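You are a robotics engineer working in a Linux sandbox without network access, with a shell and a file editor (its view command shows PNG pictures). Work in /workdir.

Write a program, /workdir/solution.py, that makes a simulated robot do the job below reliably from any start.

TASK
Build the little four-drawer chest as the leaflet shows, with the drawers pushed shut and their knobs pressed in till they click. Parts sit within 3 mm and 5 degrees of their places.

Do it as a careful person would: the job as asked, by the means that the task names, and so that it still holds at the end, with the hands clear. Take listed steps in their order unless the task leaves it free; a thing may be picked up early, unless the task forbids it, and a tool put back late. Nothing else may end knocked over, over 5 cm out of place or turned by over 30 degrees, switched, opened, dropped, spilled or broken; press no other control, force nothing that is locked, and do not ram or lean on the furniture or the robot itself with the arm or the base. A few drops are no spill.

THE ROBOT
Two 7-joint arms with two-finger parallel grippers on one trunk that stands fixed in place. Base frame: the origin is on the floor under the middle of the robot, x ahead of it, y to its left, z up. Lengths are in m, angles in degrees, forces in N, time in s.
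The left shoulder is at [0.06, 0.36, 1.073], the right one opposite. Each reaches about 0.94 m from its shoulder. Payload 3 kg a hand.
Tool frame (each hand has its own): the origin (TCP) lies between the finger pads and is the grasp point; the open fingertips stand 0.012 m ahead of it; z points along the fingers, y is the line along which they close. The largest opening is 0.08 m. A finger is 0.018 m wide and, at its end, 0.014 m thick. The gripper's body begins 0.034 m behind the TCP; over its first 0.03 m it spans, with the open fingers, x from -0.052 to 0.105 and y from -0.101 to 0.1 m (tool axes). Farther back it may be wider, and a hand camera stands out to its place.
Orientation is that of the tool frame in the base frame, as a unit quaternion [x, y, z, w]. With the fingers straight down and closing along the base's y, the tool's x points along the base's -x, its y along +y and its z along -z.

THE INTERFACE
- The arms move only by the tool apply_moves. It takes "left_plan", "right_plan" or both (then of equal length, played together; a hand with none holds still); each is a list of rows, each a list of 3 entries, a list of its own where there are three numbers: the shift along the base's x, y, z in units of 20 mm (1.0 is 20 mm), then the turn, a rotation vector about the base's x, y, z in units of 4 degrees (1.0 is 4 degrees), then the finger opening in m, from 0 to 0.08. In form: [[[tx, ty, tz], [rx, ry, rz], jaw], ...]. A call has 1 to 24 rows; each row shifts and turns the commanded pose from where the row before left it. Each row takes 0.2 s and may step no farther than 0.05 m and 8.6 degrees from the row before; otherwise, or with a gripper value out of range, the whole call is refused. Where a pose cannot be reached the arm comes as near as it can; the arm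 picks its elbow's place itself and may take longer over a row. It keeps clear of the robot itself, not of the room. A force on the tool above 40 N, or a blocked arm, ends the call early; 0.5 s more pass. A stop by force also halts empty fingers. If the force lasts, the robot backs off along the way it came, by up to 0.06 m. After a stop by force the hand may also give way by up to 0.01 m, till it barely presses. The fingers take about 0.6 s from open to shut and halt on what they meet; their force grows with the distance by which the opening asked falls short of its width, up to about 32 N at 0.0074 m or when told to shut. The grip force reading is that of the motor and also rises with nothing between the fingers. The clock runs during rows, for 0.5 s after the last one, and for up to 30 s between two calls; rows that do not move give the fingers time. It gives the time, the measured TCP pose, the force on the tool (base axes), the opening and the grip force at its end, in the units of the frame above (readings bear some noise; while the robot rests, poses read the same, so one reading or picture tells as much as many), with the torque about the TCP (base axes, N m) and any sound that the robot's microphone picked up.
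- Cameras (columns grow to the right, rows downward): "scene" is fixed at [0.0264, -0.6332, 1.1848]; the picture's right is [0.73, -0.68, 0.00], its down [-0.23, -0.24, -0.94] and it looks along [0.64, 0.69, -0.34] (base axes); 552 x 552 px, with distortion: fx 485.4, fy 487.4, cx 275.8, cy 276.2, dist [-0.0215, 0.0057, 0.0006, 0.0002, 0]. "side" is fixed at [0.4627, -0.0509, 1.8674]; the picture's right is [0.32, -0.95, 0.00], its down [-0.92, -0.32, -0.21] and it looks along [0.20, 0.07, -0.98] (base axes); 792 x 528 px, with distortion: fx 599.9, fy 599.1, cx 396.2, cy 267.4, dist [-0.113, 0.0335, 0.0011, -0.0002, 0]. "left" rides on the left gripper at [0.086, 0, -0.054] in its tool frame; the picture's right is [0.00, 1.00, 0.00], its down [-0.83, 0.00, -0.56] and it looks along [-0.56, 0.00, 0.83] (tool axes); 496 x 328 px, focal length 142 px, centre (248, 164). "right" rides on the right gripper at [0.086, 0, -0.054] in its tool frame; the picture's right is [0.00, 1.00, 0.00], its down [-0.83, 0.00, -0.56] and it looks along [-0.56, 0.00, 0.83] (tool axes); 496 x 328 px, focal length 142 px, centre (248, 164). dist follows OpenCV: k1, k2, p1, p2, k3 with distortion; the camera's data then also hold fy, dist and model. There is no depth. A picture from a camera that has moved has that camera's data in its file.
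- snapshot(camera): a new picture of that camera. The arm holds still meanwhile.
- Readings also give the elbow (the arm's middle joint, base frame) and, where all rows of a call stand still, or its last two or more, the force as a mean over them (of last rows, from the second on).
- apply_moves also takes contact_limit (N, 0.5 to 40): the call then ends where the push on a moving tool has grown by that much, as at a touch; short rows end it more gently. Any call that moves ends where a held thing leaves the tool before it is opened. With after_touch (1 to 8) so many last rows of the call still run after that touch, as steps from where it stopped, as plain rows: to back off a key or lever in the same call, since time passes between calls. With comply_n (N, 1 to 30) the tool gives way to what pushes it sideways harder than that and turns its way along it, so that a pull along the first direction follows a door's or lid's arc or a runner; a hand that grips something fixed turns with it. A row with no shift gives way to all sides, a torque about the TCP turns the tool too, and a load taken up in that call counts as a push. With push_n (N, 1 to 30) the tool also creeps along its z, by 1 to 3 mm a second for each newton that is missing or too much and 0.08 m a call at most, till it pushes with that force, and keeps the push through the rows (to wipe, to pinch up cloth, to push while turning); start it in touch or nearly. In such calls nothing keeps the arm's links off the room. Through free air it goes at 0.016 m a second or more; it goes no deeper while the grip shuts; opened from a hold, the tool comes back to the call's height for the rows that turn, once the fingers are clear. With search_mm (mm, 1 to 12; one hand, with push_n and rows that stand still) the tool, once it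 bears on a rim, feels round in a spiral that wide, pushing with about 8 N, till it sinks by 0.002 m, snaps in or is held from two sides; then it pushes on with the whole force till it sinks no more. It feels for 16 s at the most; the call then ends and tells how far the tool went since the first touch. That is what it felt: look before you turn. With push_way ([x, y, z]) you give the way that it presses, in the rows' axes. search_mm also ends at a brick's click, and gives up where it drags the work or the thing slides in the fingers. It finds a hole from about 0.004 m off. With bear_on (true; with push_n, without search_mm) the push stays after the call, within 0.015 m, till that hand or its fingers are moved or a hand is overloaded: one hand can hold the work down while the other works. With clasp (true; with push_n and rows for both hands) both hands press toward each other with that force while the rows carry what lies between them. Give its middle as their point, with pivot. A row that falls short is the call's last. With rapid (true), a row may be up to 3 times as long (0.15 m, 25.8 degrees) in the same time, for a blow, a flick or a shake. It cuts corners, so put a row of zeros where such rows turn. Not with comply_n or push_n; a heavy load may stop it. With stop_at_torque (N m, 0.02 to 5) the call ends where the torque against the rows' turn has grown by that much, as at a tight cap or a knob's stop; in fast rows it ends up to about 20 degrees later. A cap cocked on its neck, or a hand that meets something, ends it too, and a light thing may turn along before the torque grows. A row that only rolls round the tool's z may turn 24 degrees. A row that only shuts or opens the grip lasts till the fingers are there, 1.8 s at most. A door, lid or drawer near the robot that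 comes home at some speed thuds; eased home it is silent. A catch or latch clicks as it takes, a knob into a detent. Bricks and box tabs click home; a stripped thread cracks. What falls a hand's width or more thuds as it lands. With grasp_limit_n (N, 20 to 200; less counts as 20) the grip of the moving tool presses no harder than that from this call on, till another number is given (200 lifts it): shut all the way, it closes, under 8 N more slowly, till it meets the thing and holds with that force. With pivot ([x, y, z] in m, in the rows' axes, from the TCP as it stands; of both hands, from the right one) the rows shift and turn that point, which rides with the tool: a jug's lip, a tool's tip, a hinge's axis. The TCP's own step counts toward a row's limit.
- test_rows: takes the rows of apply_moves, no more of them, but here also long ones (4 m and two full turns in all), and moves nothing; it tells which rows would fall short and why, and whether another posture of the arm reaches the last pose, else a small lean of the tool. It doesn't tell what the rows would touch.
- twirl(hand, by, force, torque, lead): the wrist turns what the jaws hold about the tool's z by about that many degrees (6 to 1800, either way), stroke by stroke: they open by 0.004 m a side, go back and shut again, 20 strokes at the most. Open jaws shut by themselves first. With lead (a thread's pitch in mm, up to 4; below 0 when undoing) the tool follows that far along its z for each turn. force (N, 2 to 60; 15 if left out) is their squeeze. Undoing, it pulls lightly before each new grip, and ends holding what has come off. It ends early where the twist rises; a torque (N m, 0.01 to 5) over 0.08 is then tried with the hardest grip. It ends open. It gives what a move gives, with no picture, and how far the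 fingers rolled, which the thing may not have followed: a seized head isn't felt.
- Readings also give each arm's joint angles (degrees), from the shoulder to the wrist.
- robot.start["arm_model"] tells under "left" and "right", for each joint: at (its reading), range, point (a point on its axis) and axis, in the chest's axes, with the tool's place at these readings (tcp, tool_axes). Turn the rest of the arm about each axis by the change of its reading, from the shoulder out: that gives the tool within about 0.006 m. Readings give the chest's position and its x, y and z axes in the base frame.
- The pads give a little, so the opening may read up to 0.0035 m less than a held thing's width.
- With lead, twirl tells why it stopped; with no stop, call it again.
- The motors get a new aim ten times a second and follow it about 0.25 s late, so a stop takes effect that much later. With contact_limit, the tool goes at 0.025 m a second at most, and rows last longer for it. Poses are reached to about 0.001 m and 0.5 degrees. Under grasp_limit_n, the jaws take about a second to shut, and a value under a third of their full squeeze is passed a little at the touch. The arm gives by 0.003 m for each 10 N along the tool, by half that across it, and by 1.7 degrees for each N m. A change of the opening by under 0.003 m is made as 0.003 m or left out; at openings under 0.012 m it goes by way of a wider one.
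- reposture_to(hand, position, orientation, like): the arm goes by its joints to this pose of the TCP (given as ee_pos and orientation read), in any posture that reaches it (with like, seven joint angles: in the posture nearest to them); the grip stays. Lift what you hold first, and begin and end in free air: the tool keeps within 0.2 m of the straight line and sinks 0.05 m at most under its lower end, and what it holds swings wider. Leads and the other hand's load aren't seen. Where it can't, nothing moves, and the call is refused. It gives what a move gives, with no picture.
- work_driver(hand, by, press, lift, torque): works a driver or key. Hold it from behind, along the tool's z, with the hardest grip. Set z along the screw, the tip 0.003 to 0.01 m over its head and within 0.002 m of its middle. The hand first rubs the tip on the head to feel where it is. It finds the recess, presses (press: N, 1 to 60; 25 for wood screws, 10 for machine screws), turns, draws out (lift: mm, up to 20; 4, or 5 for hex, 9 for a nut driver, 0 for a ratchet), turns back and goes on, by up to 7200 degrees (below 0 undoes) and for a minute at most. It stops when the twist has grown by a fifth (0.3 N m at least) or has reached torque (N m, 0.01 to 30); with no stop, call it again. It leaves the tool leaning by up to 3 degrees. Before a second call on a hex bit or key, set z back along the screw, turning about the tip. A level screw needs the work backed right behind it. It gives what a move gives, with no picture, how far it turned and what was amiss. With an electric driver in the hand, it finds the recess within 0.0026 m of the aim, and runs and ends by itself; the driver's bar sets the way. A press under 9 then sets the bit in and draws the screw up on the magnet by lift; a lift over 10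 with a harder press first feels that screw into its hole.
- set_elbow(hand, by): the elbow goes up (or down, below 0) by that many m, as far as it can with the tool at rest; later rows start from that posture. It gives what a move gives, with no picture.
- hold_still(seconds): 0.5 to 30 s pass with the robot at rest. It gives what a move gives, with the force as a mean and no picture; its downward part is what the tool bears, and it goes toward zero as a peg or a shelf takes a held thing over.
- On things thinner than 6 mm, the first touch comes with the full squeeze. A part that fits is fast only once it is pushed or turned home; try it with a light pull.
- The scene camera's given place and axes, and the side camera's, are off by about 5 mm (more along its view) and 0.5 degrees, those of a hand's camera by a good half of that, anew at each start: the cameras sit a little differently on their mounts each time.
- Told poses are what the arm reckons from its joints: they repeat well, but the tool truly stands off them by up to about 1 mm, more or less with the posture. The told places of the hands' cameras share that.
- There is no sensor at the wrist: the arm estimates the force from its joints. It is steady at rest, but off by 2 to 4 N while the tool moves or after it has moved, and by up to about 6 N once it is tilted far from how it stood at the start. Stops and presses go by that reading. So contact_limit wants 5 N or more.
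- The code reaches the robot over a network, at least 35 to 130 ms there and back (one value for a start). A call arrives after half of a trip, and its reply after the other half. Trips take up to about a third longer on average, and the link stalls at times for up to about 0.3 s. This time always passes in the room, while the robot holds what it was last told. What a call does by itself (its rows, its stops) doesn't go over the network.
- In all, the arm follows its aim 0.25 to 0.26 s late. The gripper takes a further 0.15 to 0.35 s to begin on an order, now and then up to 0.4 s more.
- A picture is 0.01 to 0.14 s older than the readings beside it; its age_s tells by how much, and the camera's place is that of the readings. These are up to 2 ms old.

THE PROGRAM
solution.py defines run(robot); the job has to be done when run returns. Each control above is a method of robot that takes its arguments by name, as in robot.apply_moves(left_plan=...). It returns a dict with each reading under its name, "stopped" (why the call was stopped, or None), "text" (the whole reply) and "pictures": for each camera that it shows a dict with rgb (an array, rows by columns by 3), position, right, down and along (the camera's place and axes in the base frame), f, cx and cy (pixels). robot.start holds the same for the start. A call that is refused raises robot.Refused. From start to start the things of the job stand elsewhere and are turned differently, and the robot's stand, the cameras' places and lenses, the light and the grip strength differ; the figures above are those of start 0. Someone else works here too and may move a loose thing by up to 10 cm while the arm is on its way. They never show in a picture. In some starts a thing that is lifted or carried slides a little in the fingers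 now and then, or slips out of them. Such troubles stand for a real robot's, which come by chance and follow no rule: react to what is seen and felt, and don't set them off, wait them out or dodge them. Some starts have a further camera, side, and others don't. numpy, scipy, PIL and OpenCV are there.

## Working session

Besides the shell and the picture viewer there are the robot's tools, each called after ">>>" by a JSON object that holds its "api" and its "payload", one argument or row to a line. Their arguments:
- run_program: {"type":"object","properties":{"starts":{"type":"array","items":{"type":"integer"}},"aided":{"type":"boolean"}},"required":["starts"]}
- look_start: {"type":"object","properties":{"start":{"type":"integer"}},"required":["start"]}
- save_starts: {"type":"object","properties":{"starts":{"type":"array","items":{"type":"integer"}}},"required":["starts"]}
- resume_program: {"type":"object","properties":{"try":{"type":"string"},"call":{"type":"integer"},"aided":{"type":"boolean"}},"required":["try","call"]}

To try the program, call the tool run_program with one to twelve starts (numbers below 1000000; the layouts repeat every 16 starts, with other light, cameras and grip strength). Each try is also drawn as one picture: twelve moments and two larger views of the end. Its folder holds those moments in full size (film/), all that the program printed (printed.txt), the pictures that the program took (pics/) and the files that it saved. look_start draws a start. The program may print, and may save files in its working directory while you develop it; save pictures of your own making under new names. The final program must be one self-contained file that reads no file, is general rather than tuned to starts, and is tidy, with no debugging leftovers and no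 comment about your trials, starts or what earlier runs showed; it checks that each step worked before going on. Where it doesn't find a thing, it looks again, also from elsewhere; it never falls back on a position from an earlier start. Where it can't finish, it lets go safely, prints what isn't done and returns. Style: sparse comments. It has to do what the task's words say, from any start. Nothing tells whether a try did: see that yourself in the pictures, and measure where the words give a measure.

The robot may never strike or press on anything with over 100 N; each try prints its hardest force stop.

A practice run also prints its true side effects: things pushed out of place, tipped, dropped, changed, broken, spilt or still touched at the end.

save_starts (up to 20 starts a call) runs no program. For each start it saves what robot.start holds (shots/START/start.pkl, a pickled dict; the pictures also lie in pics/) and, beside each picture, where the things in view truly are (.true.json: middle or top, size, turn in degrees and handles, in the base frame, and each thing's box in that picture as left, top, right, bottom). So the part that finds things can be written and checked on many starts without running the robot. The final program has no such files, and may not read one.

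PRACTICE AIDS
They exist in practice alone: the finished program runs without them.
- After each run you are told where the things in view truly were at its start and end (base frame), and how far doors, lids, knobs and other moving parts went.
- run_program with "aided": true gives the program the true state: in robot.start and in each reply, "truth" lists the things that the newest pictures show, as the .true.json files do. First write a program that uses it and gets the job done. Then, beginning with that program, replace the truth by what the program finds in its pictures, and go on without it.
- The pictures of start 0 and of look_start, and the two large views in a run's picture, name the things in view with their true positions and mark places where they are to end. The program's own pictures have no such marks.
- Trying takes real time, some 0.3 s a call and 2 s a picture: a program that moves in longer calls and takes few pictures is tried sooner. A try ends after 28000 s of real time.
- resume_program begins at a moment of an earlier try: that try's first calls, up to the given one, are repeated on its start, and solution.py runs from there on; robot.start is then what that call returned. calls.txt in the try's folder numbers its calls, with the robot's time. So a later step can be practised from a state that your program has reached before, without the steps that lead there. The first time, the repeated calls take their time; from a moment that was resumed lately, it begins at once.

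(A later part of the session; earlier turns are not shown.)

```bash
cd /workdir; wc -l src/*; cat src/a_base.py src/b_shapes.py src/c_parts.py
```

```text
    77 src/a_base.py
   120 src/b_shapes.py
    27 src/c_parts.py
   270 src/d_vision.py
   130 src/d_visionb.py
    52 src/e_kin.py
   195 src/f_arm.py
   219 src/g_world.py
   207 src/h_mover.py
   104 src/i_seer.py
   307 src/j_handler.py
   382 src/k_job.py
  2090 total
"""Builds the four-drawer chest. Parts are found by fitting their edges to the hand cameras' pictures."""
import copy
import functools
import itertools
import re
from collections import namedtuple

import cv2
import numpy as np
from scipy import fft, linalg, ndimage
from scipy.spatial import cKDTree
from scipy.spatial.transform import Rotation

MM = 0.001
UP = np.array([0.0, 0.0, 1.0])
HANDS = ("left", "right")


# ---------------------------------------------------------------- frames

def frame(p=(0, 0, 0), R=None):
    T = np.eye(4)
    T[:3, 3] = p
    if R is not None:
        T[:3, :3] = R
    return T


def mm(x, y, z):
    return frame(np.array([x, y, z]) * MM)


def turn(axis, degrees):
    return frame(R=Rotation.from_euler(axis, degrees, degrees=True).as_matrix())


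def inv(T):
    return frame(-T[:3, :3].T @ T[:3, 3], T[:3, :3].T)


def move(T, points):
    return np.asarray(points) @ T[:3, :3].T + T[:3, 3]


def shifted(T, d):
    return frame(d) @ T


def nudged(T, step):
    """T shifted by step[:3] and turned about its own origin by step[3:], in its parent's axes."""
    return frame(T[:3, 3] + step[:3], Rotation.from_rotvec(step[3:]).as_matrix() @ T[:3, :3])


def between(A, B):
    return np.r_[B[:3, 3] - A[:3, 3], Rotation.from_matrix(B[:3, :3] @ A[:3, :3].T).as_rotvec()]


def apart(A, B):
    d = between(A, B)
    return np.linalg.norm(d[:3]), np.degrees(np.linalg.norm(d[3:]))


def yaw_of(T):
    return np.degrees(np.arctan2(T[1, 0], T[0, 0]))


def flat(x, y, z, yaw):
    return frame((x, y, z)) @ turn("z", yaw)


def wrap(degrees):
    return (degrees + 180) % 360 - 180


def unit(v):
    return v / np.maximum(np.linalg.norm(v, axis=-1, keepdims=True), 1e-12)


# ---------------------------------------------------------------- shapes

class Shape:
    """Boxes (x0, x1, y0, y1, z0, z1), rods and hole rims (axis, centre, radius[, half length]), bare lines. In mm."""

    def __init__(self, boxes=(), rods=(), holes=(), wires=(), step=2.0):
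        self.given_rods, self.given_holes = rods, holes
        self.boxes = np.array(boxes, float).reshape(-1, 3, 2) * MM
        self.rods = [(a, np.array(c) * MM, r * MM, h * MM) for a, c, r, h in rods]
        lines = self._box_edges(step * MM)
        for axis, centre, radius, half in self.rods:
            for sign in (-1, 1):
                end = np.eye(3)[axis] * sign
                lines.append(self._ring(axis, centre + end * half, radius, end, 1))
        for axis, centre, radius in holes:
            centre, side = np.array(centre) * MM, np.eye(3)[axis]
            out = -side if self.holds(centre[None] + side * 2e-4)[0] else side
            lines.append(self._ring(axis, centre, radius * MM, out, 0))
        for a, b in np.array(wires) * MM:
            lines.append((np.linspace(a, b, 8), np.tile(unit(b - a), (8, 1)), np.zeros((8, 3))))
        self.points, self.tangents, self.outward = (np.vstack([l[i] for l in lines]) for i in range(3))
        self.line = np.concatenate([np.full(len(l[0]), i) for i, l in enumerate(lines)])
        self.low, self.high = self.points.min(0), self.points.max(0)
        halves = [(c, np.where(np.arange(3) == a, h, r)) for a, c, r, h in self.rods]
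        self.solids = np.vstack([self.boxes] + [np.c_[c - h, c + h][None] for c, h in halves])
        self.middle, self.radius = (self.low + self.high) / 2, np.linalg.norm(self.high - self.low) / 2

    @staticmethod
    def _ring(axis, centre, radius, end, bulge):
        a = np.linspace(0, 2 * np.pi, 24, endpoint=False)[:, None]
        u, v = np.eye(3)[(axis + 1) % 3], np.eye(3)[(axis + 2) % 3]
        radial = np.cos(a) * u + np.sin(a) * v
        return centre + radius * radial, np.cos(a) * v - np.sin(a) * u, end + bulge * radial

    def _box_edges(self, step):
        spans = {}
        for box, axis in itertools.product(self.boxes, range(3)):
            for a, b in itertools.product(box[(axis + 1) % 3], box[(axis + 2) % 3]):
                spans.setdefault((axis, round(a, 6), round(b, 6)), []).extend(box[axis])
        lines = []
        for (axis, a, b), ends in spans.items():
            t, u, v = np.eye(3)[[axis, (axis + 1) % 3, (axis + 2) % 3]]
            count = max(1, int(round((max(ends) - min(ends)) / step)))
            along = min(ends) + (np.arange(count) + 0.503) / count * (max(ends) - min(ends))
            points = along[:, None] * t + a * u + b * v
            corners = np.array([u + v, u - v, v - u, -u - v])
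            filled = np.array([self.holds(points + 5e-5 * c) for c in corners]).T
            keep = filled.sum(1) % 2 == 1
            if keep.any():
                lines.append((points[keep], np.tile(t, (keep.sum(), 1)), -(filled @ corners)[keep]))
        return lines

    def holds(self, points):
        p = points[:, None]
        return ((p > self.boxes[..., 0]) & (p < self.boxes[..., 1])).all(2).any(1)

    def near(self, points, margin):
        p = points[((points > self.low - margin) & (points < self.high + margin)).all(1)][:, None]
        return ((p > self.solids[..., 0] - margin) & (p < self.solids[..., 1] + margin)).all(2).any()

    def distance(self, points):
        """From points to the shape's bounding box."""
        return np.linalg.norm(points - np.clip(points, self.low, self.high), axis=-1)

    def outline(self, eye):
        """Edge samples as seen from eye: the fixed ones and the rods' two sides."""
        parts = [(self.points, self.tangents, self.outward, self.line)]
        for i, (axis, centre, radius, half) in enumerate(self.rods):
            t = np.eye(3)[axis]
            across = (eye - centre) * (1 - t)
            lean = min(radius / np.linalg.norm(across), 1.0)
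            along = np.linspace(-half, half, max(3, int(2 * half / MM)))[1:-1, None] * t
            for sign in (-1, 1):
                out = lean * unit(across) + sign * np.sqrt(1 - lean ** 2) * np.cross(t, unit(across))
                parts.append((centre + radius * out + along, np.tile(t, (len(along), 1)),
                              np.tile(out, (len(along), 1)), np.full(len(along), 900 + 2 * i + (sign > 0))))
        return [np.concatenate(column) for column in zip(*parts)]

    def hides(self, eye, points):
        hidden = boxes_hide(self.boxes, eye, points)
        for axis, centre, radius, half in self.rods:
            side = np.arange(3) != axis
            o, d = eye - centre, points - eye + 1e-12
            a, b = (d[:, side] ** 2).sum(1), d[:, side] @ o[side]
            root = np.sqrt(np.maximum(b * b - a * (o[side] @ o[side] - radius ** 2), 0))
            caps = (np.array([[-half], [half]]) - o[axis]) / d[:, axis]
            near, far = np.maximum((-b - root) / a, caps.min(0)), np.minimum((root - b) / a, caps.max(0))
            hidden |= (near < far) & (near < 1) & (far > 0)
        return hidden


def boxes_hide(boxes, eye, points):
    t = (boxes[None] - eye[:, None]) / (points - eye + 1e-12)[:, None, :, None]
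    near, far = np.minimum(t[..., 0], t[..., 1]).max(2), np.maximum(t[..., 0], t[..., 1]).min(2)
    return ((near < far) & (near < 1) & (far > 0)).any(1)


def touch(a, A, b, B, margin=0.0):
    """Whether shape a at pose A comes within margin of shape b at pose B."""
    X = inv(A) @ B
    if a.distance(move(X, b.middle)) > b.radius + 2 * abs(margin):
        return False
    return a.near(move(X, b.points), margin) or b.near(move(inv(X), a.points), margin)


def mirrored(boxes):
    return [(-b[1], -b[0]) + tuple(b[2:]) for b in boxes]


def joined(members, step=2.0):
    """One shape of several, each given with a pose that is square to the axes."""
    boxes, rods, holes = [], [], []
    for shape, T in members:
        boxes += [np.sort(move(T, box.T), 0).T.ravel().round(6) / MM for box in shape.boxes]
        for kept, given in ((rods, shape.given_rods), (holes, shape.given_holes)):
            kept += [(np.abs(T[:3, axis]).argmax(), move(T, np.array(centre) * MM) / MM, *sizes)
                     for axis, centre, *sizes in given]
    return Shape(boxes, rods, holes, step=step)


# Parts in their own axes: x to the right as seen from the chest's front, y to the back, z up from the foot.
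PITCH = 67.3
SLOT_WALLS = [(6.25, PITCH - 6.25, -50.25, 56.25, 14, 22), (PITCH + 6.25, 92, -50.25, 56.25, 14, 22)]
PLINTH = Shape([(-92, 92, -72, 72, 0, 14), (-92, 92, -72, -50.25, 14, 22), (-92, 92, 56.25, 72, 14, 22),
                (-6.25, 6.25, 43.25, 56.25, 14, 22)] + SLOT_WALLS + mirrored(SLOT_WALLS))
SIDE_BOXES = [(-6, 6, -53, 41, 0, 104), (-6, 1, 41, 47.6, 0, 104), (-6, 6, 47.6, 53, 0, 104), (6, 12, -50, 40, 54, 59)]
LEFT_SIDE = Shape(SIDE_BOXES, holes=[(2, (0, -3, 104), 4.25)])
RIGHT_SIDE = Shape(mirrored(SIDE_BOXES), holes=[(2, (0, -3, 104), 4.25)])
MIDDLE = Shape([(-6, 6, -46.5, 46.5, 0, 104), (-12, 12, -43.5, 46.5, 54, 59)])
BACK = Shape([(-65.5, 65.5, -3, 3, 0, 95.5)])
DOWEL = Shape(rods=[(2, (0, 0, 15), 4, 13.9), (2, (0, 0, 15), 2.9, 15)])
DOWEL_HOLE = Shape(holes=[(2, (0, 0, 14.1), 4.25)], wires=[((x, -35, 14.1), (x, 35, 14.1)) for x in (-6, 6)])
TOP = Shape([(-86, 86, -60, 60, 0, 14)], rods=[(0, (0, 0, 31), 7, 39)],
            holes=[(2, (-PITCH, 0, 14), 4.25), (2, (PITCH, 0, 14), 4.25)])
DRAWER_WALL = [(22.5, 27, -37.5, 46.5, 0, 43.5)]
DRAWER = Shape([(-27, 27, -46.5, -37.5, 0, 43.5), (-22.5, 22.5, 42, 46.5, 0, 40.5), (-22.5, 22.5, -37.5, 42, 0, 4)]
               + DRAWER_WALL + mirrored(DRAWER_WALL), holes=[(1, (0, -46.5, 22), 3)])
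KNOB = Shape(rods=[(1, (0, -6.7, 0), 9, 6), (1, (0, 2.3, 0), 5, 3), (1, (0, 9, 0), 3, 3.7)])
KNOB_CORE = np.mgrid[-5:6:2.5, -11:3:2.5, 0:1].reshape(3, -1).T * MM

RAILS = [(x + a, x + b, -123, -44, 9, 35) for x in (-99, -34, 31.5) for a, b in ((-12, -6.5), (6.5, 12))]
RACK = Shape([(-144, 145, -155, 155, 0, 9), (94, 130, 30, 130, 9, 21), (98, 103, -115, -25, 9, 35.5),
              (109.6, 114.6, -115, -25, 9, 35.5)] + RAILS, step=4)
BOARD = Shape([(-138, 138, -123.5, 123.5, 0, 9)], step=4)
BENCH = Shape([(-25, 600, -650, 650, -40, 0)], step=8)
COLUMNS = (-109.5, -36.5, 36.5, 109.5)
```

```bash
cd /workdir; cat src/d_vision.py src/d_visionb.py
```

```text
# ---------------------------------------------------------------- vision

MOUNT = frame((0.086, 0, -0.054), np.array([[0, 1, 0], [-0.8269, 0, -0.5624], [-0.5624, 0, 0.8269]]).T)
BODY_ROW = 268
FINGER_LINES = [((10.6, 2, 7.9), (10.6, 13, 7.9)), ((10.6, 8, -3.7), (10.6, 8, 5.9)),
                ((10.6, 13.1, -3.7), (10.6, 13.4, 5.9)), ((10.8, 16.6, -9.7), (11.7, 23.5, -22.2)),
                ((7.6, 8, -5.7), (-5.4, 8, -5.7)), ((-8.4, 3, -5.7), (-8.4, 8, -5.7))]


class Thing:
    """A part and its pose: in the base frame, or in the tool frame of the hand that holds it."""

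    def __init__(self, name, shape, pose=None, hand=None):
        self.name, self.shape, self.pose, self.hand = name, shape, pose, hand
        self.match, self.count = 0.0, 0


class Eye:
    """A hand's camera; its mount is refined from what it sees."""

    def __init__(self, hand):
        self.hand, self.pose = hand, MOUNT.copy()


class View:
    def __init__(self, picture, eye, jaw, other_tool=None):
        self.eye, self.jaw = eye, jaw
        self.rgb = np.asarray(picture["rgb"], np.float32)
        self.rgb = self.rgb * (100 / max(self.rgb[:BODY_ROW].mean(), 20)) ** 0.5
        axes = np.array([picture[k] for k in ("right", "down", "along")]).T
        self.tool = frame(picture["position"], Rotation.from_matrix(axes).as_matrix()) @ inv(MOUNT)
        self.tools = {hand: self.tool if hand == eye.hand else other_tool for hand in HANDS}
        self.f, self.centre = picture["f"], np.array([picture["cx"], picture["cy"]]) - 0.5
        j = jaw / 2 / MM
        finger = [(-10.5, 10.5, j, j + 16, -12, 13), (-12, 12, j + 2, j + 29, -60, -9)]
        self.fingers = np.array(finger + [(a, b, -d, -c, e, f) for a, b, c, d, e, f in finger]).reshape(-1, 3, 2) * MM

    @property
    def camera(self):
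        return self.tool @ self.eye.pose

    def edge_map(self):
        return cv2.GaussianBlur(edge_map(self.rgb), (0, 0), 0.7)

    def brass(self):
        return brassiness(self.rgb)[..., 0]

    def parent(self, thing):
        return self.tools[thing.hand] if thing.hand else np.eye(4)

    def placed(self, thing):
        return self.parent(thing) @ thing.pose

    def project(self, points):
        c = move(inv(self.camera), points)
        return c[..., :2] / np.maximum(c[..., 2:], 1e-3) * self.f + self.centre

    def onto_level(self, pixels, z):
        pixels = np.atleast_2d(pixels)
        rays = np.c_[(pixels - self.centre) / self.f, np.ones(len(pixels))] @ self.camera[:3, :3].T
        origin = self.camera[:3, 3]
        return origin + rays * (z - origin[2]) / np.minimum(rays[:, 2:], -1e-3)

    def sees(self, points, things=(), border=4):
        u, v = self.project(points).T
        seen = (u > border) & (u < self.rgb.shape[1] - 1 - border) & (v > border) & (v < BODY_ROW)
        origin = self.camera[:3, 3]
        seen[seen] = ~boxes_hide(self.fingers, self.eye.pose[:3, 3], move(inv(self.tool), points[seen]))
        for thing in things:
            if thing.pose is None or not seen.any():
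                continue
            back = inv(self.placed(thing))
            eye, local = move(back, origin), move(back, points[seen])
            bounds = np.c_[thing.shape.low, thing.shape.high][None]
            hidden = boxes_hide(bounds, eye, local)
            if hidden.any():
                hidden[hidden] = thing.shape.hides(eye, local[hidden])
                seen[seen] = ~hidden
        return seen

    def sample(self, pixels, image=None):
        pixels = pixels.astype(np.float32)
        return cv2.remap(self.rgb if image is None else image, pixels[..., 0], pixels[..., 1], cv2.INTER_CUBIC,
                         borderMode=cv2.BORDER_REPLICATE)

    def edges(self, thing, scene=(), crowd=2.0):
        """The visible edge samples of a thing: own points, pixels, pixel normals, line numbers and axes (3: none)."""
        T = self.placed(thing)
        points, tangents, outward, line = thing.shape.outline(move(inv(T), self.camera[:3, 3]))
        keep = self.sees(move(T, points + 1e-4 * outward), [thing] + [s for s in scene if s is not thing])
        points, tangents, line = points[keep], tangents[keep], line[keep]
        pixels = self.project(move(T, points))
        step = self.project(move(T, points + MM * tangents)) - pixels
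        normals = unit(step)[:, ::-1] * [1, -1]
        keep = np.linalg.norm(step, axis=1) > 0.1
        if crowd and len(pixels) > 1:
            i, j = cKDTree(pixels).query_pairs(crowd + 1.5, output_type="ndarray").T
            gap = np.abs(((pixels[i] - pixels[j]) * normals[i]).sum(1))
            clash = (line[i] != line[j]) & (gap < crowd) & (np.abs((normals[i] * normals[j]).sum(1)) > 0.9)
            keep[i[clash]] = keep[j[clash]] = False
        way = np.where(np.abs(tangents).max(1) > 0.999, np.abs(tangents).argmax(1), 3)
        return points[keep], pixels[keep], normals[keep], line[keep], way[keep]

    def find_edges(self, pixels, normals, line, reach):
        """For each sample, the offset along its normal to the likeliest picture edge, and that edge's strength."""
        offsets = np.arange(-np.ceil(reach) - 1.5, np.ceil(reach) + 1.6, 0.5)
        grid = pixels[:, None] + offsets[None, :, None] * normals[:, None]
        along = normals[:, None, ::-1] * [1, -1]
        profile = sum(self.sample(grid + s * along) for s in (-1, 0, 1)) / 3
        slope = (profile[:, 2:] - profile[:, :-2]) / (0.5 + profile.mean((1, 2), keepdims=True) / 200)
        total, count = slope.copy(), np.ones(len(slope))
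        for k in (1, 2):
            same = (line[k:] == line[:-k]) & (np.linalg.norm(pixels[k:] - pixels[:-k], axis=1) < 7)
            for here, there in ((slice(k, None), slice(None, -k)), (slice(None, -k), slice(k, None))):
                total[here] += slope[there] * same[:, None, None]
                count[here] += same
        size = np.linalg.norm(total, axis=2) / count[:, None]
        before, peak, after = size[:, :-2], size[:, 1:-1], size[:, 2:]
        offsets = offsets[2:-2]
        merit = np.where((peak > before) & (peak >= after), peak ** 0.7 * np.exp(-(offsets / reach) ** 2), 0)
        rows, best = np.arange(len(size)), merit.argmax(1)
        a, b, c = before[rows, best], peak[rows, best], after[rows, best]
        offset = offsets[best] + np.clip(0.25 * (c - a) / np.maximum(2 * b - a - c, 1e-6), -0.25, 0.25)
        return offset, np.where(merit[rows, best] > 0, b, 0)


def edge_map(image):
    """Edges as vectors: their length is the strength, up to 1, their angle twice that of the gradient."""
    soft = cv2.GaussianBlur(image, (0, 0), 0.6)
    gx, gy = (cv2.Sobel(soft, -1, dx, 1 - dx, scale=1 / 8) for dx in (1, 0))
    size = np.sqrt((gx * gx + gy * gy).sum(2)) + 1e-6
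    scale = size * (size + 7 + soft.mean(2) / 14)
    return np.dstack([(gx * gx - gy * gy).sum(2), 2 * (gx * gy).sum(2)]) / scale[..., None]


def doubled(normals):
    return np.c_[normals[:, 0] ** 2 - normals[:, 1] ** 2, 2 * normals[:, 0] * normals[:, 1]]


def sigmas(x, y, z, rx, ry, rz, axes=np.eye(3)):
    """How unsure a pose is, in mm and degrees along and about the axes; as a matrix that makes steps of unit noise."""
    return linalg.block_diag(axes, axes) * np.maximum(np.r_[np.array([x, y, z]) * MM, np.radians([rx, ry, rz])], 1e-6)


def hinged(spread, T):
    """The spread of a pose T that turns about its parent's origin instead of its own."""
    return np.vstack([spread[:3] + np.cross(spread[3:].T, T[:3, 3]).T, spread[3:]])


ON_BENCH = sigmas(20, 20, 0, 0, 0, 10)


def fit(views, free, scene=(), reaches=(3, 2, 1.2)):
    """Refines the poses of the things and eyes in free ({item: sigmas of its first guess}) from the views' edges."""
    items = list(free)
    things = [t for t in items if isinstance(t, Thing)]
    scene = list(dict.fromkeys(things + list(scene)))
    first = [item.pose.copy() for item in items]
    prior = linalg.block_diag(*(np.linalg.inv(free[item]).T @ np.linalg.inv(free[item]) for item in items))
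    for reach in reaches:
        found = []
        for view, thing in itertools.product(views, things):
            points, pixels, normals, line, way = view.edges(thing, scene)
            if len(points):
                offset, strength = view.find_edges(pixels, normals, line, reach)
                spacing = np.linalg.norm(np.gradient(pixels, axis=0), axis=1) if len(pixels) > 1 else 1
                weight = np.clip((strength - 3) / 15, 0, 1) * np.clip(spacing / 3, 0.1, 1)
                weight /= 1 + 0.13 * np.bincount(line, weight)[line]  # the samples of a line share part of their error
                target, worth = pixels + offset[:, None] * normals, np.bincount(line)[line] ** -0.5
                found.append((view, thing, points, target, normals, weight, strength, way, worth))
        for scale in (reach * 0.6, reach * 0.4, reach * 0.3):
            H = prior.copy()
            g = prior @ np.concatenate([between(T, item.pose) for T, item in zip(first, items)])
            for view, thing, points, target, normals, weight, *_ in found:
                error, blocks = edge_errors(view, thing, points, target, normals)
                J = np.hstack([blocks.get(item, np.zeros((len(error), 6))) for item in items])
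                w = weight / (1 + (error / scale) ** 2) ** 2 / 0.7 ** 2
                H += J.T @ (J * w[:, None])
                g += J.T @ (w * error)
            for item, step in zip(items, np.linalg.solve(H, -g).reshape(-1, 6)):
                item.pose = nudged(item.pose, step)
    for thing in things:
        grade(thing, [f for f in found if f[1] is thing])


def grade(thing, found):
    """Sets a thing's match: the share of its edges that show, with most weight on the way they show least in."""
    thing.match, thing.count = 0.0, sum(len(f[2]) for f in found)
    if found:
        hits = np.concatenate([(np.abs(edge_errors(*f[:5])[0]) < 0.7) & (f[6] > 6) for f in found])
        ways, worth = (np.concatenate([f[i] for f in found]) for i in (7, 8))
        shown, whole = np.bincount(ways, hits * worth), np.bincount(ways, worth)
        telling = whole > 0.08 * whole.sum()
        thing.match = float(2 * shown.sum() / whole.sum() + (shown[telling] / whole[telling]).min()) / 3
        if thing.shape is KNOB and not thing.hand:  # its colour tells more than its edges
            core = move(thing.pose, KNOB_CORE)[None]
            thing.match = thing.match / 2 + 2 * np.mean([view.sample(view.project(core), view.brass) for view, *_ in found])


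def edge_errors(view, thing, points, target, normals):
    T, camera = view.placed(thing), view.camera
    world = move(T, points)
    c = move(inv(camera), world)
    ray = c[:, :2] / c[:, 2:]
    error = ((ray * view.f + view.centre - target) * normals).sum(1)
    slope = (np.c_[normals, -(normals * ray).sum(1)] * view.f / c[:, 2:]) @ camera[:3, :3].T
    R, Q = view.parent(thing)[:3, :3], view.tool[:3, :3]
    return error, {thing: np.c_[slope @ R, np.cross(world - T[:3, 3], slope) @ R],
                   view.eye: -np.c_[slope @ Q, np.cross(world - camera[:3, 3], slope) @ Q]}


def guesses(views, thing, spread, scene=(), count=3, tries=3000):
    """The few distinct poses within spread of the thing's own whose edges fall best on those of the views."""
    steps = np.random.default_rng(0).uniform(-1, 1, (tries, 6)) @ spread.T
    steps[0] = 0
    turns, score = Rotation.from_rotvec(steps[:, 3:]).as_matrix() @ thing.pose[:3, :3], np.zeros(tries)
    for view in views:
        points, _, normals, line, _ = view.edges(thing, scene, crowd=0)
        if len(points):
            worth = np.cumsum(np.bincount(line)[line] ** -0.5)
            some = np.searchsorted(worth, np.linspace(0, worth[-1], 150))
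            placed = points[some] @ turns.transpose(0, 2, 1) + (thing.pose[:3, 3] + steps[:, :3])[:, None]
            found = view.sample(view.project(move(view.parent(thing), placed)), view.edge_map)
            score += (found * doubled(normals[some])).sum((1, 2)) * worth[-1]
    size, best = thing.shape.radius, []
    while len(best) < count and score.max() > -np.inf:
        best.append(steps[score.argmax()])
        score[np.linalg.norm((steps - best[-1]) * [1, 1, 1, size, size, size], axis=1) < 3 * MM] = -np.inf
    return [nudged(thing.pose, step) for step in best]


def best_fit(views, thing, poses, spread, scene=()):
    """Fits the thing from each of the poses and keeps the outcome that matches best."""
    outcomes = []
    for thing.pose in poses:
        fit(views, {thing: spread}, scene)
        outcomes.append((thing.match, thing.count, thing.pose))
    thing.match, thing.count, thing.pose = max(outcomes, key=lambda o: o[0] * o[1] / (o[1] + 10))
    return thing.match


def locate(views, thing, spread, scene=(), count=3):
    return best_fit(views, thing, guesses(views, thing, spread, scene, count), spread / 2, scene)


def refine(view, thing, near, spreads, scene):
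    """Fits the thing where it is thought to be; a pose within one of the spreads has to match clearly better."""
    before = thing.pose
    outcomes = [(best_fit([view], thing, [before], near, scene), 0, thing.pose)]
    for spread in spreads:
        if max(match for match, *_ in outcomes) < 0.85:
            thing.pose = before
            starts = guesses([view], thing, spread, scene)
            outcomes.append((best_fit([view], thing, starts, near, scene), 0.05 + 0.05 * len(outcomes), thing.pose))
    thing.match, _, thing.pose = max(outcomes, key=lambda o: o[0] - o[1])
    return thing.match


def calibrate_on_fingers(view):
    """Sets the camera's place on its hand from where the fingertips show in the picture."""
    wires = [np.add(line, (0, view.jaw / 2 / MM, 0)) * (1, side, 1) for line in FINGER_LINES for side in (-1, 1)]
    fingers, bare = Thing("fingers", Shape(wires=wires), np.eye(4), view.eye.hand), copy.copy(view)
    bare.fingers = view.fingers[:0]
    starts = guesses([bare], fingers, sigmas(9, 9, 9, 0, 0, 0), tries=8000)
    if best_fit([bare], fingers, starts, sigmas(3, 3, 3, 0, 0, 0)) > 0.4:
        view.eye.pose = inv(fingers.pose) @ view.eye.pose
    return fingers.match


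# ---------------------------------------------------------------- searching the bench

class Chart:
    """Views laid onto level planes over a stretch (x0, x1, y0, y1) of a frame."""

    def __init__(self, views, origin, stretch, cell=2 * MM, scene=()):
        self.views, self.origin, self.cell, self.scene = views, origin, cell, scene
        self.corner = np.array([stretch[0], stretch[2]])
        self.size = (int((stretch[1] - stretch[0]) / cell) // 4 * 4, int((stretch[3] - stretch[2]) / cell) // 4 * 4)
        self.layers = {}

    def points(self, cells, z):
        cells = np.reshape(cells, (-1, 2))
        return move(self.origin, np.c_[self.corner + cells * self.cell, np.full(len(cells), z)])

    def laid(self, view, z, image=None):
        """The view's picture on the plane, and per cell a weight that grows with its sharpness."""
        c = move(inv(view.camera), self.points([(0, 1), (1, 0), (0, 0)], z))
        lens = np.array([[view.f, 0, view.centre[0]], [0, view.f, view.centre[1]], [0, 0, 1]])
        picture = cv2.warpPerspective(view.rgb if image is None else image, lens @ (c - [c[2], c[2], 0 * c[2]]).T,
                                      self.size[::-1], flags=cv2.INTER_LINEAR | cv2.WARP_INVERSE_MAP)
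        coarse = np.mgrid[1.5:self.size[0]:4, 1.5:self.size[1]:4].transpose(1, 2, 0)
        points = self.points(coarse, z)
        ray = view.camera[:3, 3] - points
        weight = view.sees(points, self.scene, 8) * (np.maximum(ray[:, 2], 0) / (ray ** 2).sum(1)) ** 3
        return picture, cv2.resize(weight.reshape(coarse.shape[:2]).astype(np.float32), self.size[::-1])

    def blend(self, z, feature, floor=10.0):
        total = count = 0
        for view in self.views:
            picture, weight = self.laid(view, z)
            total, count = total + feature(picture) * weight[..., None], count + weight[..., None]
        return total / (count + floor)

    def spectrum(self, z):
        level = int(round(z / (2 * MM)))
        if level not in self.layers:
            edges = cv2.GaussianBlur(self.blend(level * 2 * MM, edge_map), (0, 0), 0.7)
            self.layers[level] = fft.fft2(-edges[..., 0] + 1j * edges[..., 1], self.padded)
        return self.layers[level]

    @property
    def padded(self):
        return tuple(fft.next_fast_len(n + 60) for n in self.size)

    def scan(self, shape, rest, yaws, lifts, count):
        """For each lift, the best places (score, pose) for a shape that lies as rest tells, by its upper edges."""
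        eye = move(inv(rest), UP * 10)
        points, tangents, outward, _ = shape.outline(eye)
        keep = ~shape.hides(eye, points + 2e-4 * outward) & (np.abs(tangents @ rest[2, :3]) < 0.5)
        keep &= outward @ rest[2, :3] > -0.1
        points, normals = move(rest, points[keep]), tangents[keep] @ rest[:2, :3].T
        bins = np.round((points[:, 2] - points[:, 2].max()) / (7 * MM))
        groups = [bins == b for b in np.unique(bins) if (bins == b).mean() > 0.12]
        spots, angles = points[:, 0] + 1j * points[:, 1], -(normals[:, 0] + 1j * normals[:, 1]) ** 2
        layers = np.array([[self.spectrum(np.median(points[group, 2]) + lift) for lift in lifts] for group in groups])
        best, best_yaw = np.zeros((2, len(lifts), *self.size), np.float32)
        for yaw in yaws if groups else ():
            spin, product = np.exp(1j * np.radians(yaw)), 0
            for group, layer in zip(groups, layers):
                cells, stamp = spots[group] * spin / self.cell, np.zeros(self.padded, np.complex64)
                np.add.at(stamp, (np.round(cells.real).astype(int), np.round(cells.imag).astype(int)),
                          angles[group] * spin ** 2)
                product = product + layer * fft.fft2(stamp).conj()
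            score = fft.ifft2(product).real[:, :self.size[0], :self.size[1]] / float(np.sum(groups))
            best_yaw[score > best] = yaw
            best = np.maximum(best, score)
        return [(best[k, i, j], frame(self.points((i, j), lift)[0], self.origin[:3, :3]) @ turn("z", best_yaw[k, i, j]) @ rest)
                for k, lift in enumerate(lifts) for i, j in peaks(best[k], 9, count)]


def peaks(score, width, count):
    cells = np.argwhere((score == ndimage.maximum_filter(score, width)) & (score > 0))
    return cells[np.argsort(-score[tuple(cells.T)])[:count]]


def greenness(rgb):
    r, g, b = np.log(cv2.GaussianBlur(rgb, (0, 0), 0.8) + 5).transpose(2, 0, 1)
    signs = [(2 * g - r - b - 0.1) / 0.12, (g - r + 0.04) / 0.06, (g - b) / 0.04, (g - 3.6) / 0.3]
    return np.clip(np.min(signs, 0), 0, 1)[..., None]


def paleness(rgb):
    r, _, b = np.log(cv2.GaussianBlur(rgb, (0, 0), 1) + 15).transpose(2, 0, 1)
    disc = cv2.getStructuringElement(cv2.MORPH_ELLIPSE, (9, 9))
    warmer, lighter = (cv2.morphologyEx(x, cv2.MORPH_TOPHAT, disc) for x in (r - b, r))
    return (np.clip(warmer + 0.25 * lighter, 0, 0.25) * np.clip((0.75 - r + b) / 0.2, 0, 1))[..., None]


def glint(rgb):
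    red = np.log(cv2.GaussianBlur(rgb[..., 0], (0, 0), 0.7) + 15)
    disc = cv2.getStructuringElement(cv2.MORPH_ELLIPSE, (7, 7))
    return np.clip(cv2.morphologyEx(red, cv2.MORPH_TOPHAT, disc), 0, 0.7)[..., None]


def brassiness(rgb):
    r, g, b = np.log(cv2.GaussianBlur(rgb, (0, 0), 1) + 15).transpose(2, 0, 1)
    return (np.clip(2 * g - r - b - 0.05, 0, 0.25) * np.clip((r - g) / 0.04, 0, 1))[..., None]


def find_mat(views, z):
    """The frame at the middle of the mat's front edge, x pointing into the bench; None if no mat shows."""
    chart = Chart(views, np.eye(4), (-0.1, 1.3, -1.1, 1.1), 5 * MM)
    green = ndimage.binary_opening(chart.blend(z, greenness, 0.3)[..., 0] > 0.5)
    labels, _ = ndimage.label(ndimage.binary_dilation(green, iterations=5))
    sizes = np.bincount(labels[green], minlength=1)
    if sizes.max() * chart.cell ** 2 < 0.01:
        return None
    points = chart.points(np.argwhere(green & (labels == sizes.argmax())), z)
    bearing, options = np.degrees(np.arctan2(*points.mean(0)[1::-1])), []
    for yaw in bearing + np.arange(-40, 40.1, 0.5):
        x, y, _ = move(turn("z", -yaw), points).T
        front = np.percentile(x, 0.3)
        middle = np.percentile(y, [1, 99]).mean()
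        options.append((np.exp((front - np.maximum(x, front)) / 0.02).sum(), turn("z", yaw) @ frame((front, middle, z))))
    return max(options, key=lambda o: o[0])[1]


def bench_height(views, mat):
    """The level at which the views agree best on the mat's outline."""
    chart = Chart(views, mat, (-0.2, 0.5, -0.4, 0.4), 4 * MM)
    outlines = [greenness(view.rgb)[..., 0] for view in views]
    levels, scores = np.arange(-0.15, 0.15, 4 * MM), []
    for z in levels:
        laid = [chart.laid(view, z, outline) for view, outline in zip(views, outlines)]
        maps = np.array([(g - cv2.GaussianBlur(g, (0, 0), 2)) * (w > 1) for g, w in laid])
        scores.append((maps.sum(0) ** 2).sum() / ((maps ** 2).sum() + 1e-6))
    return mat[2, 3] + levels[np.argmax(scores)]
```

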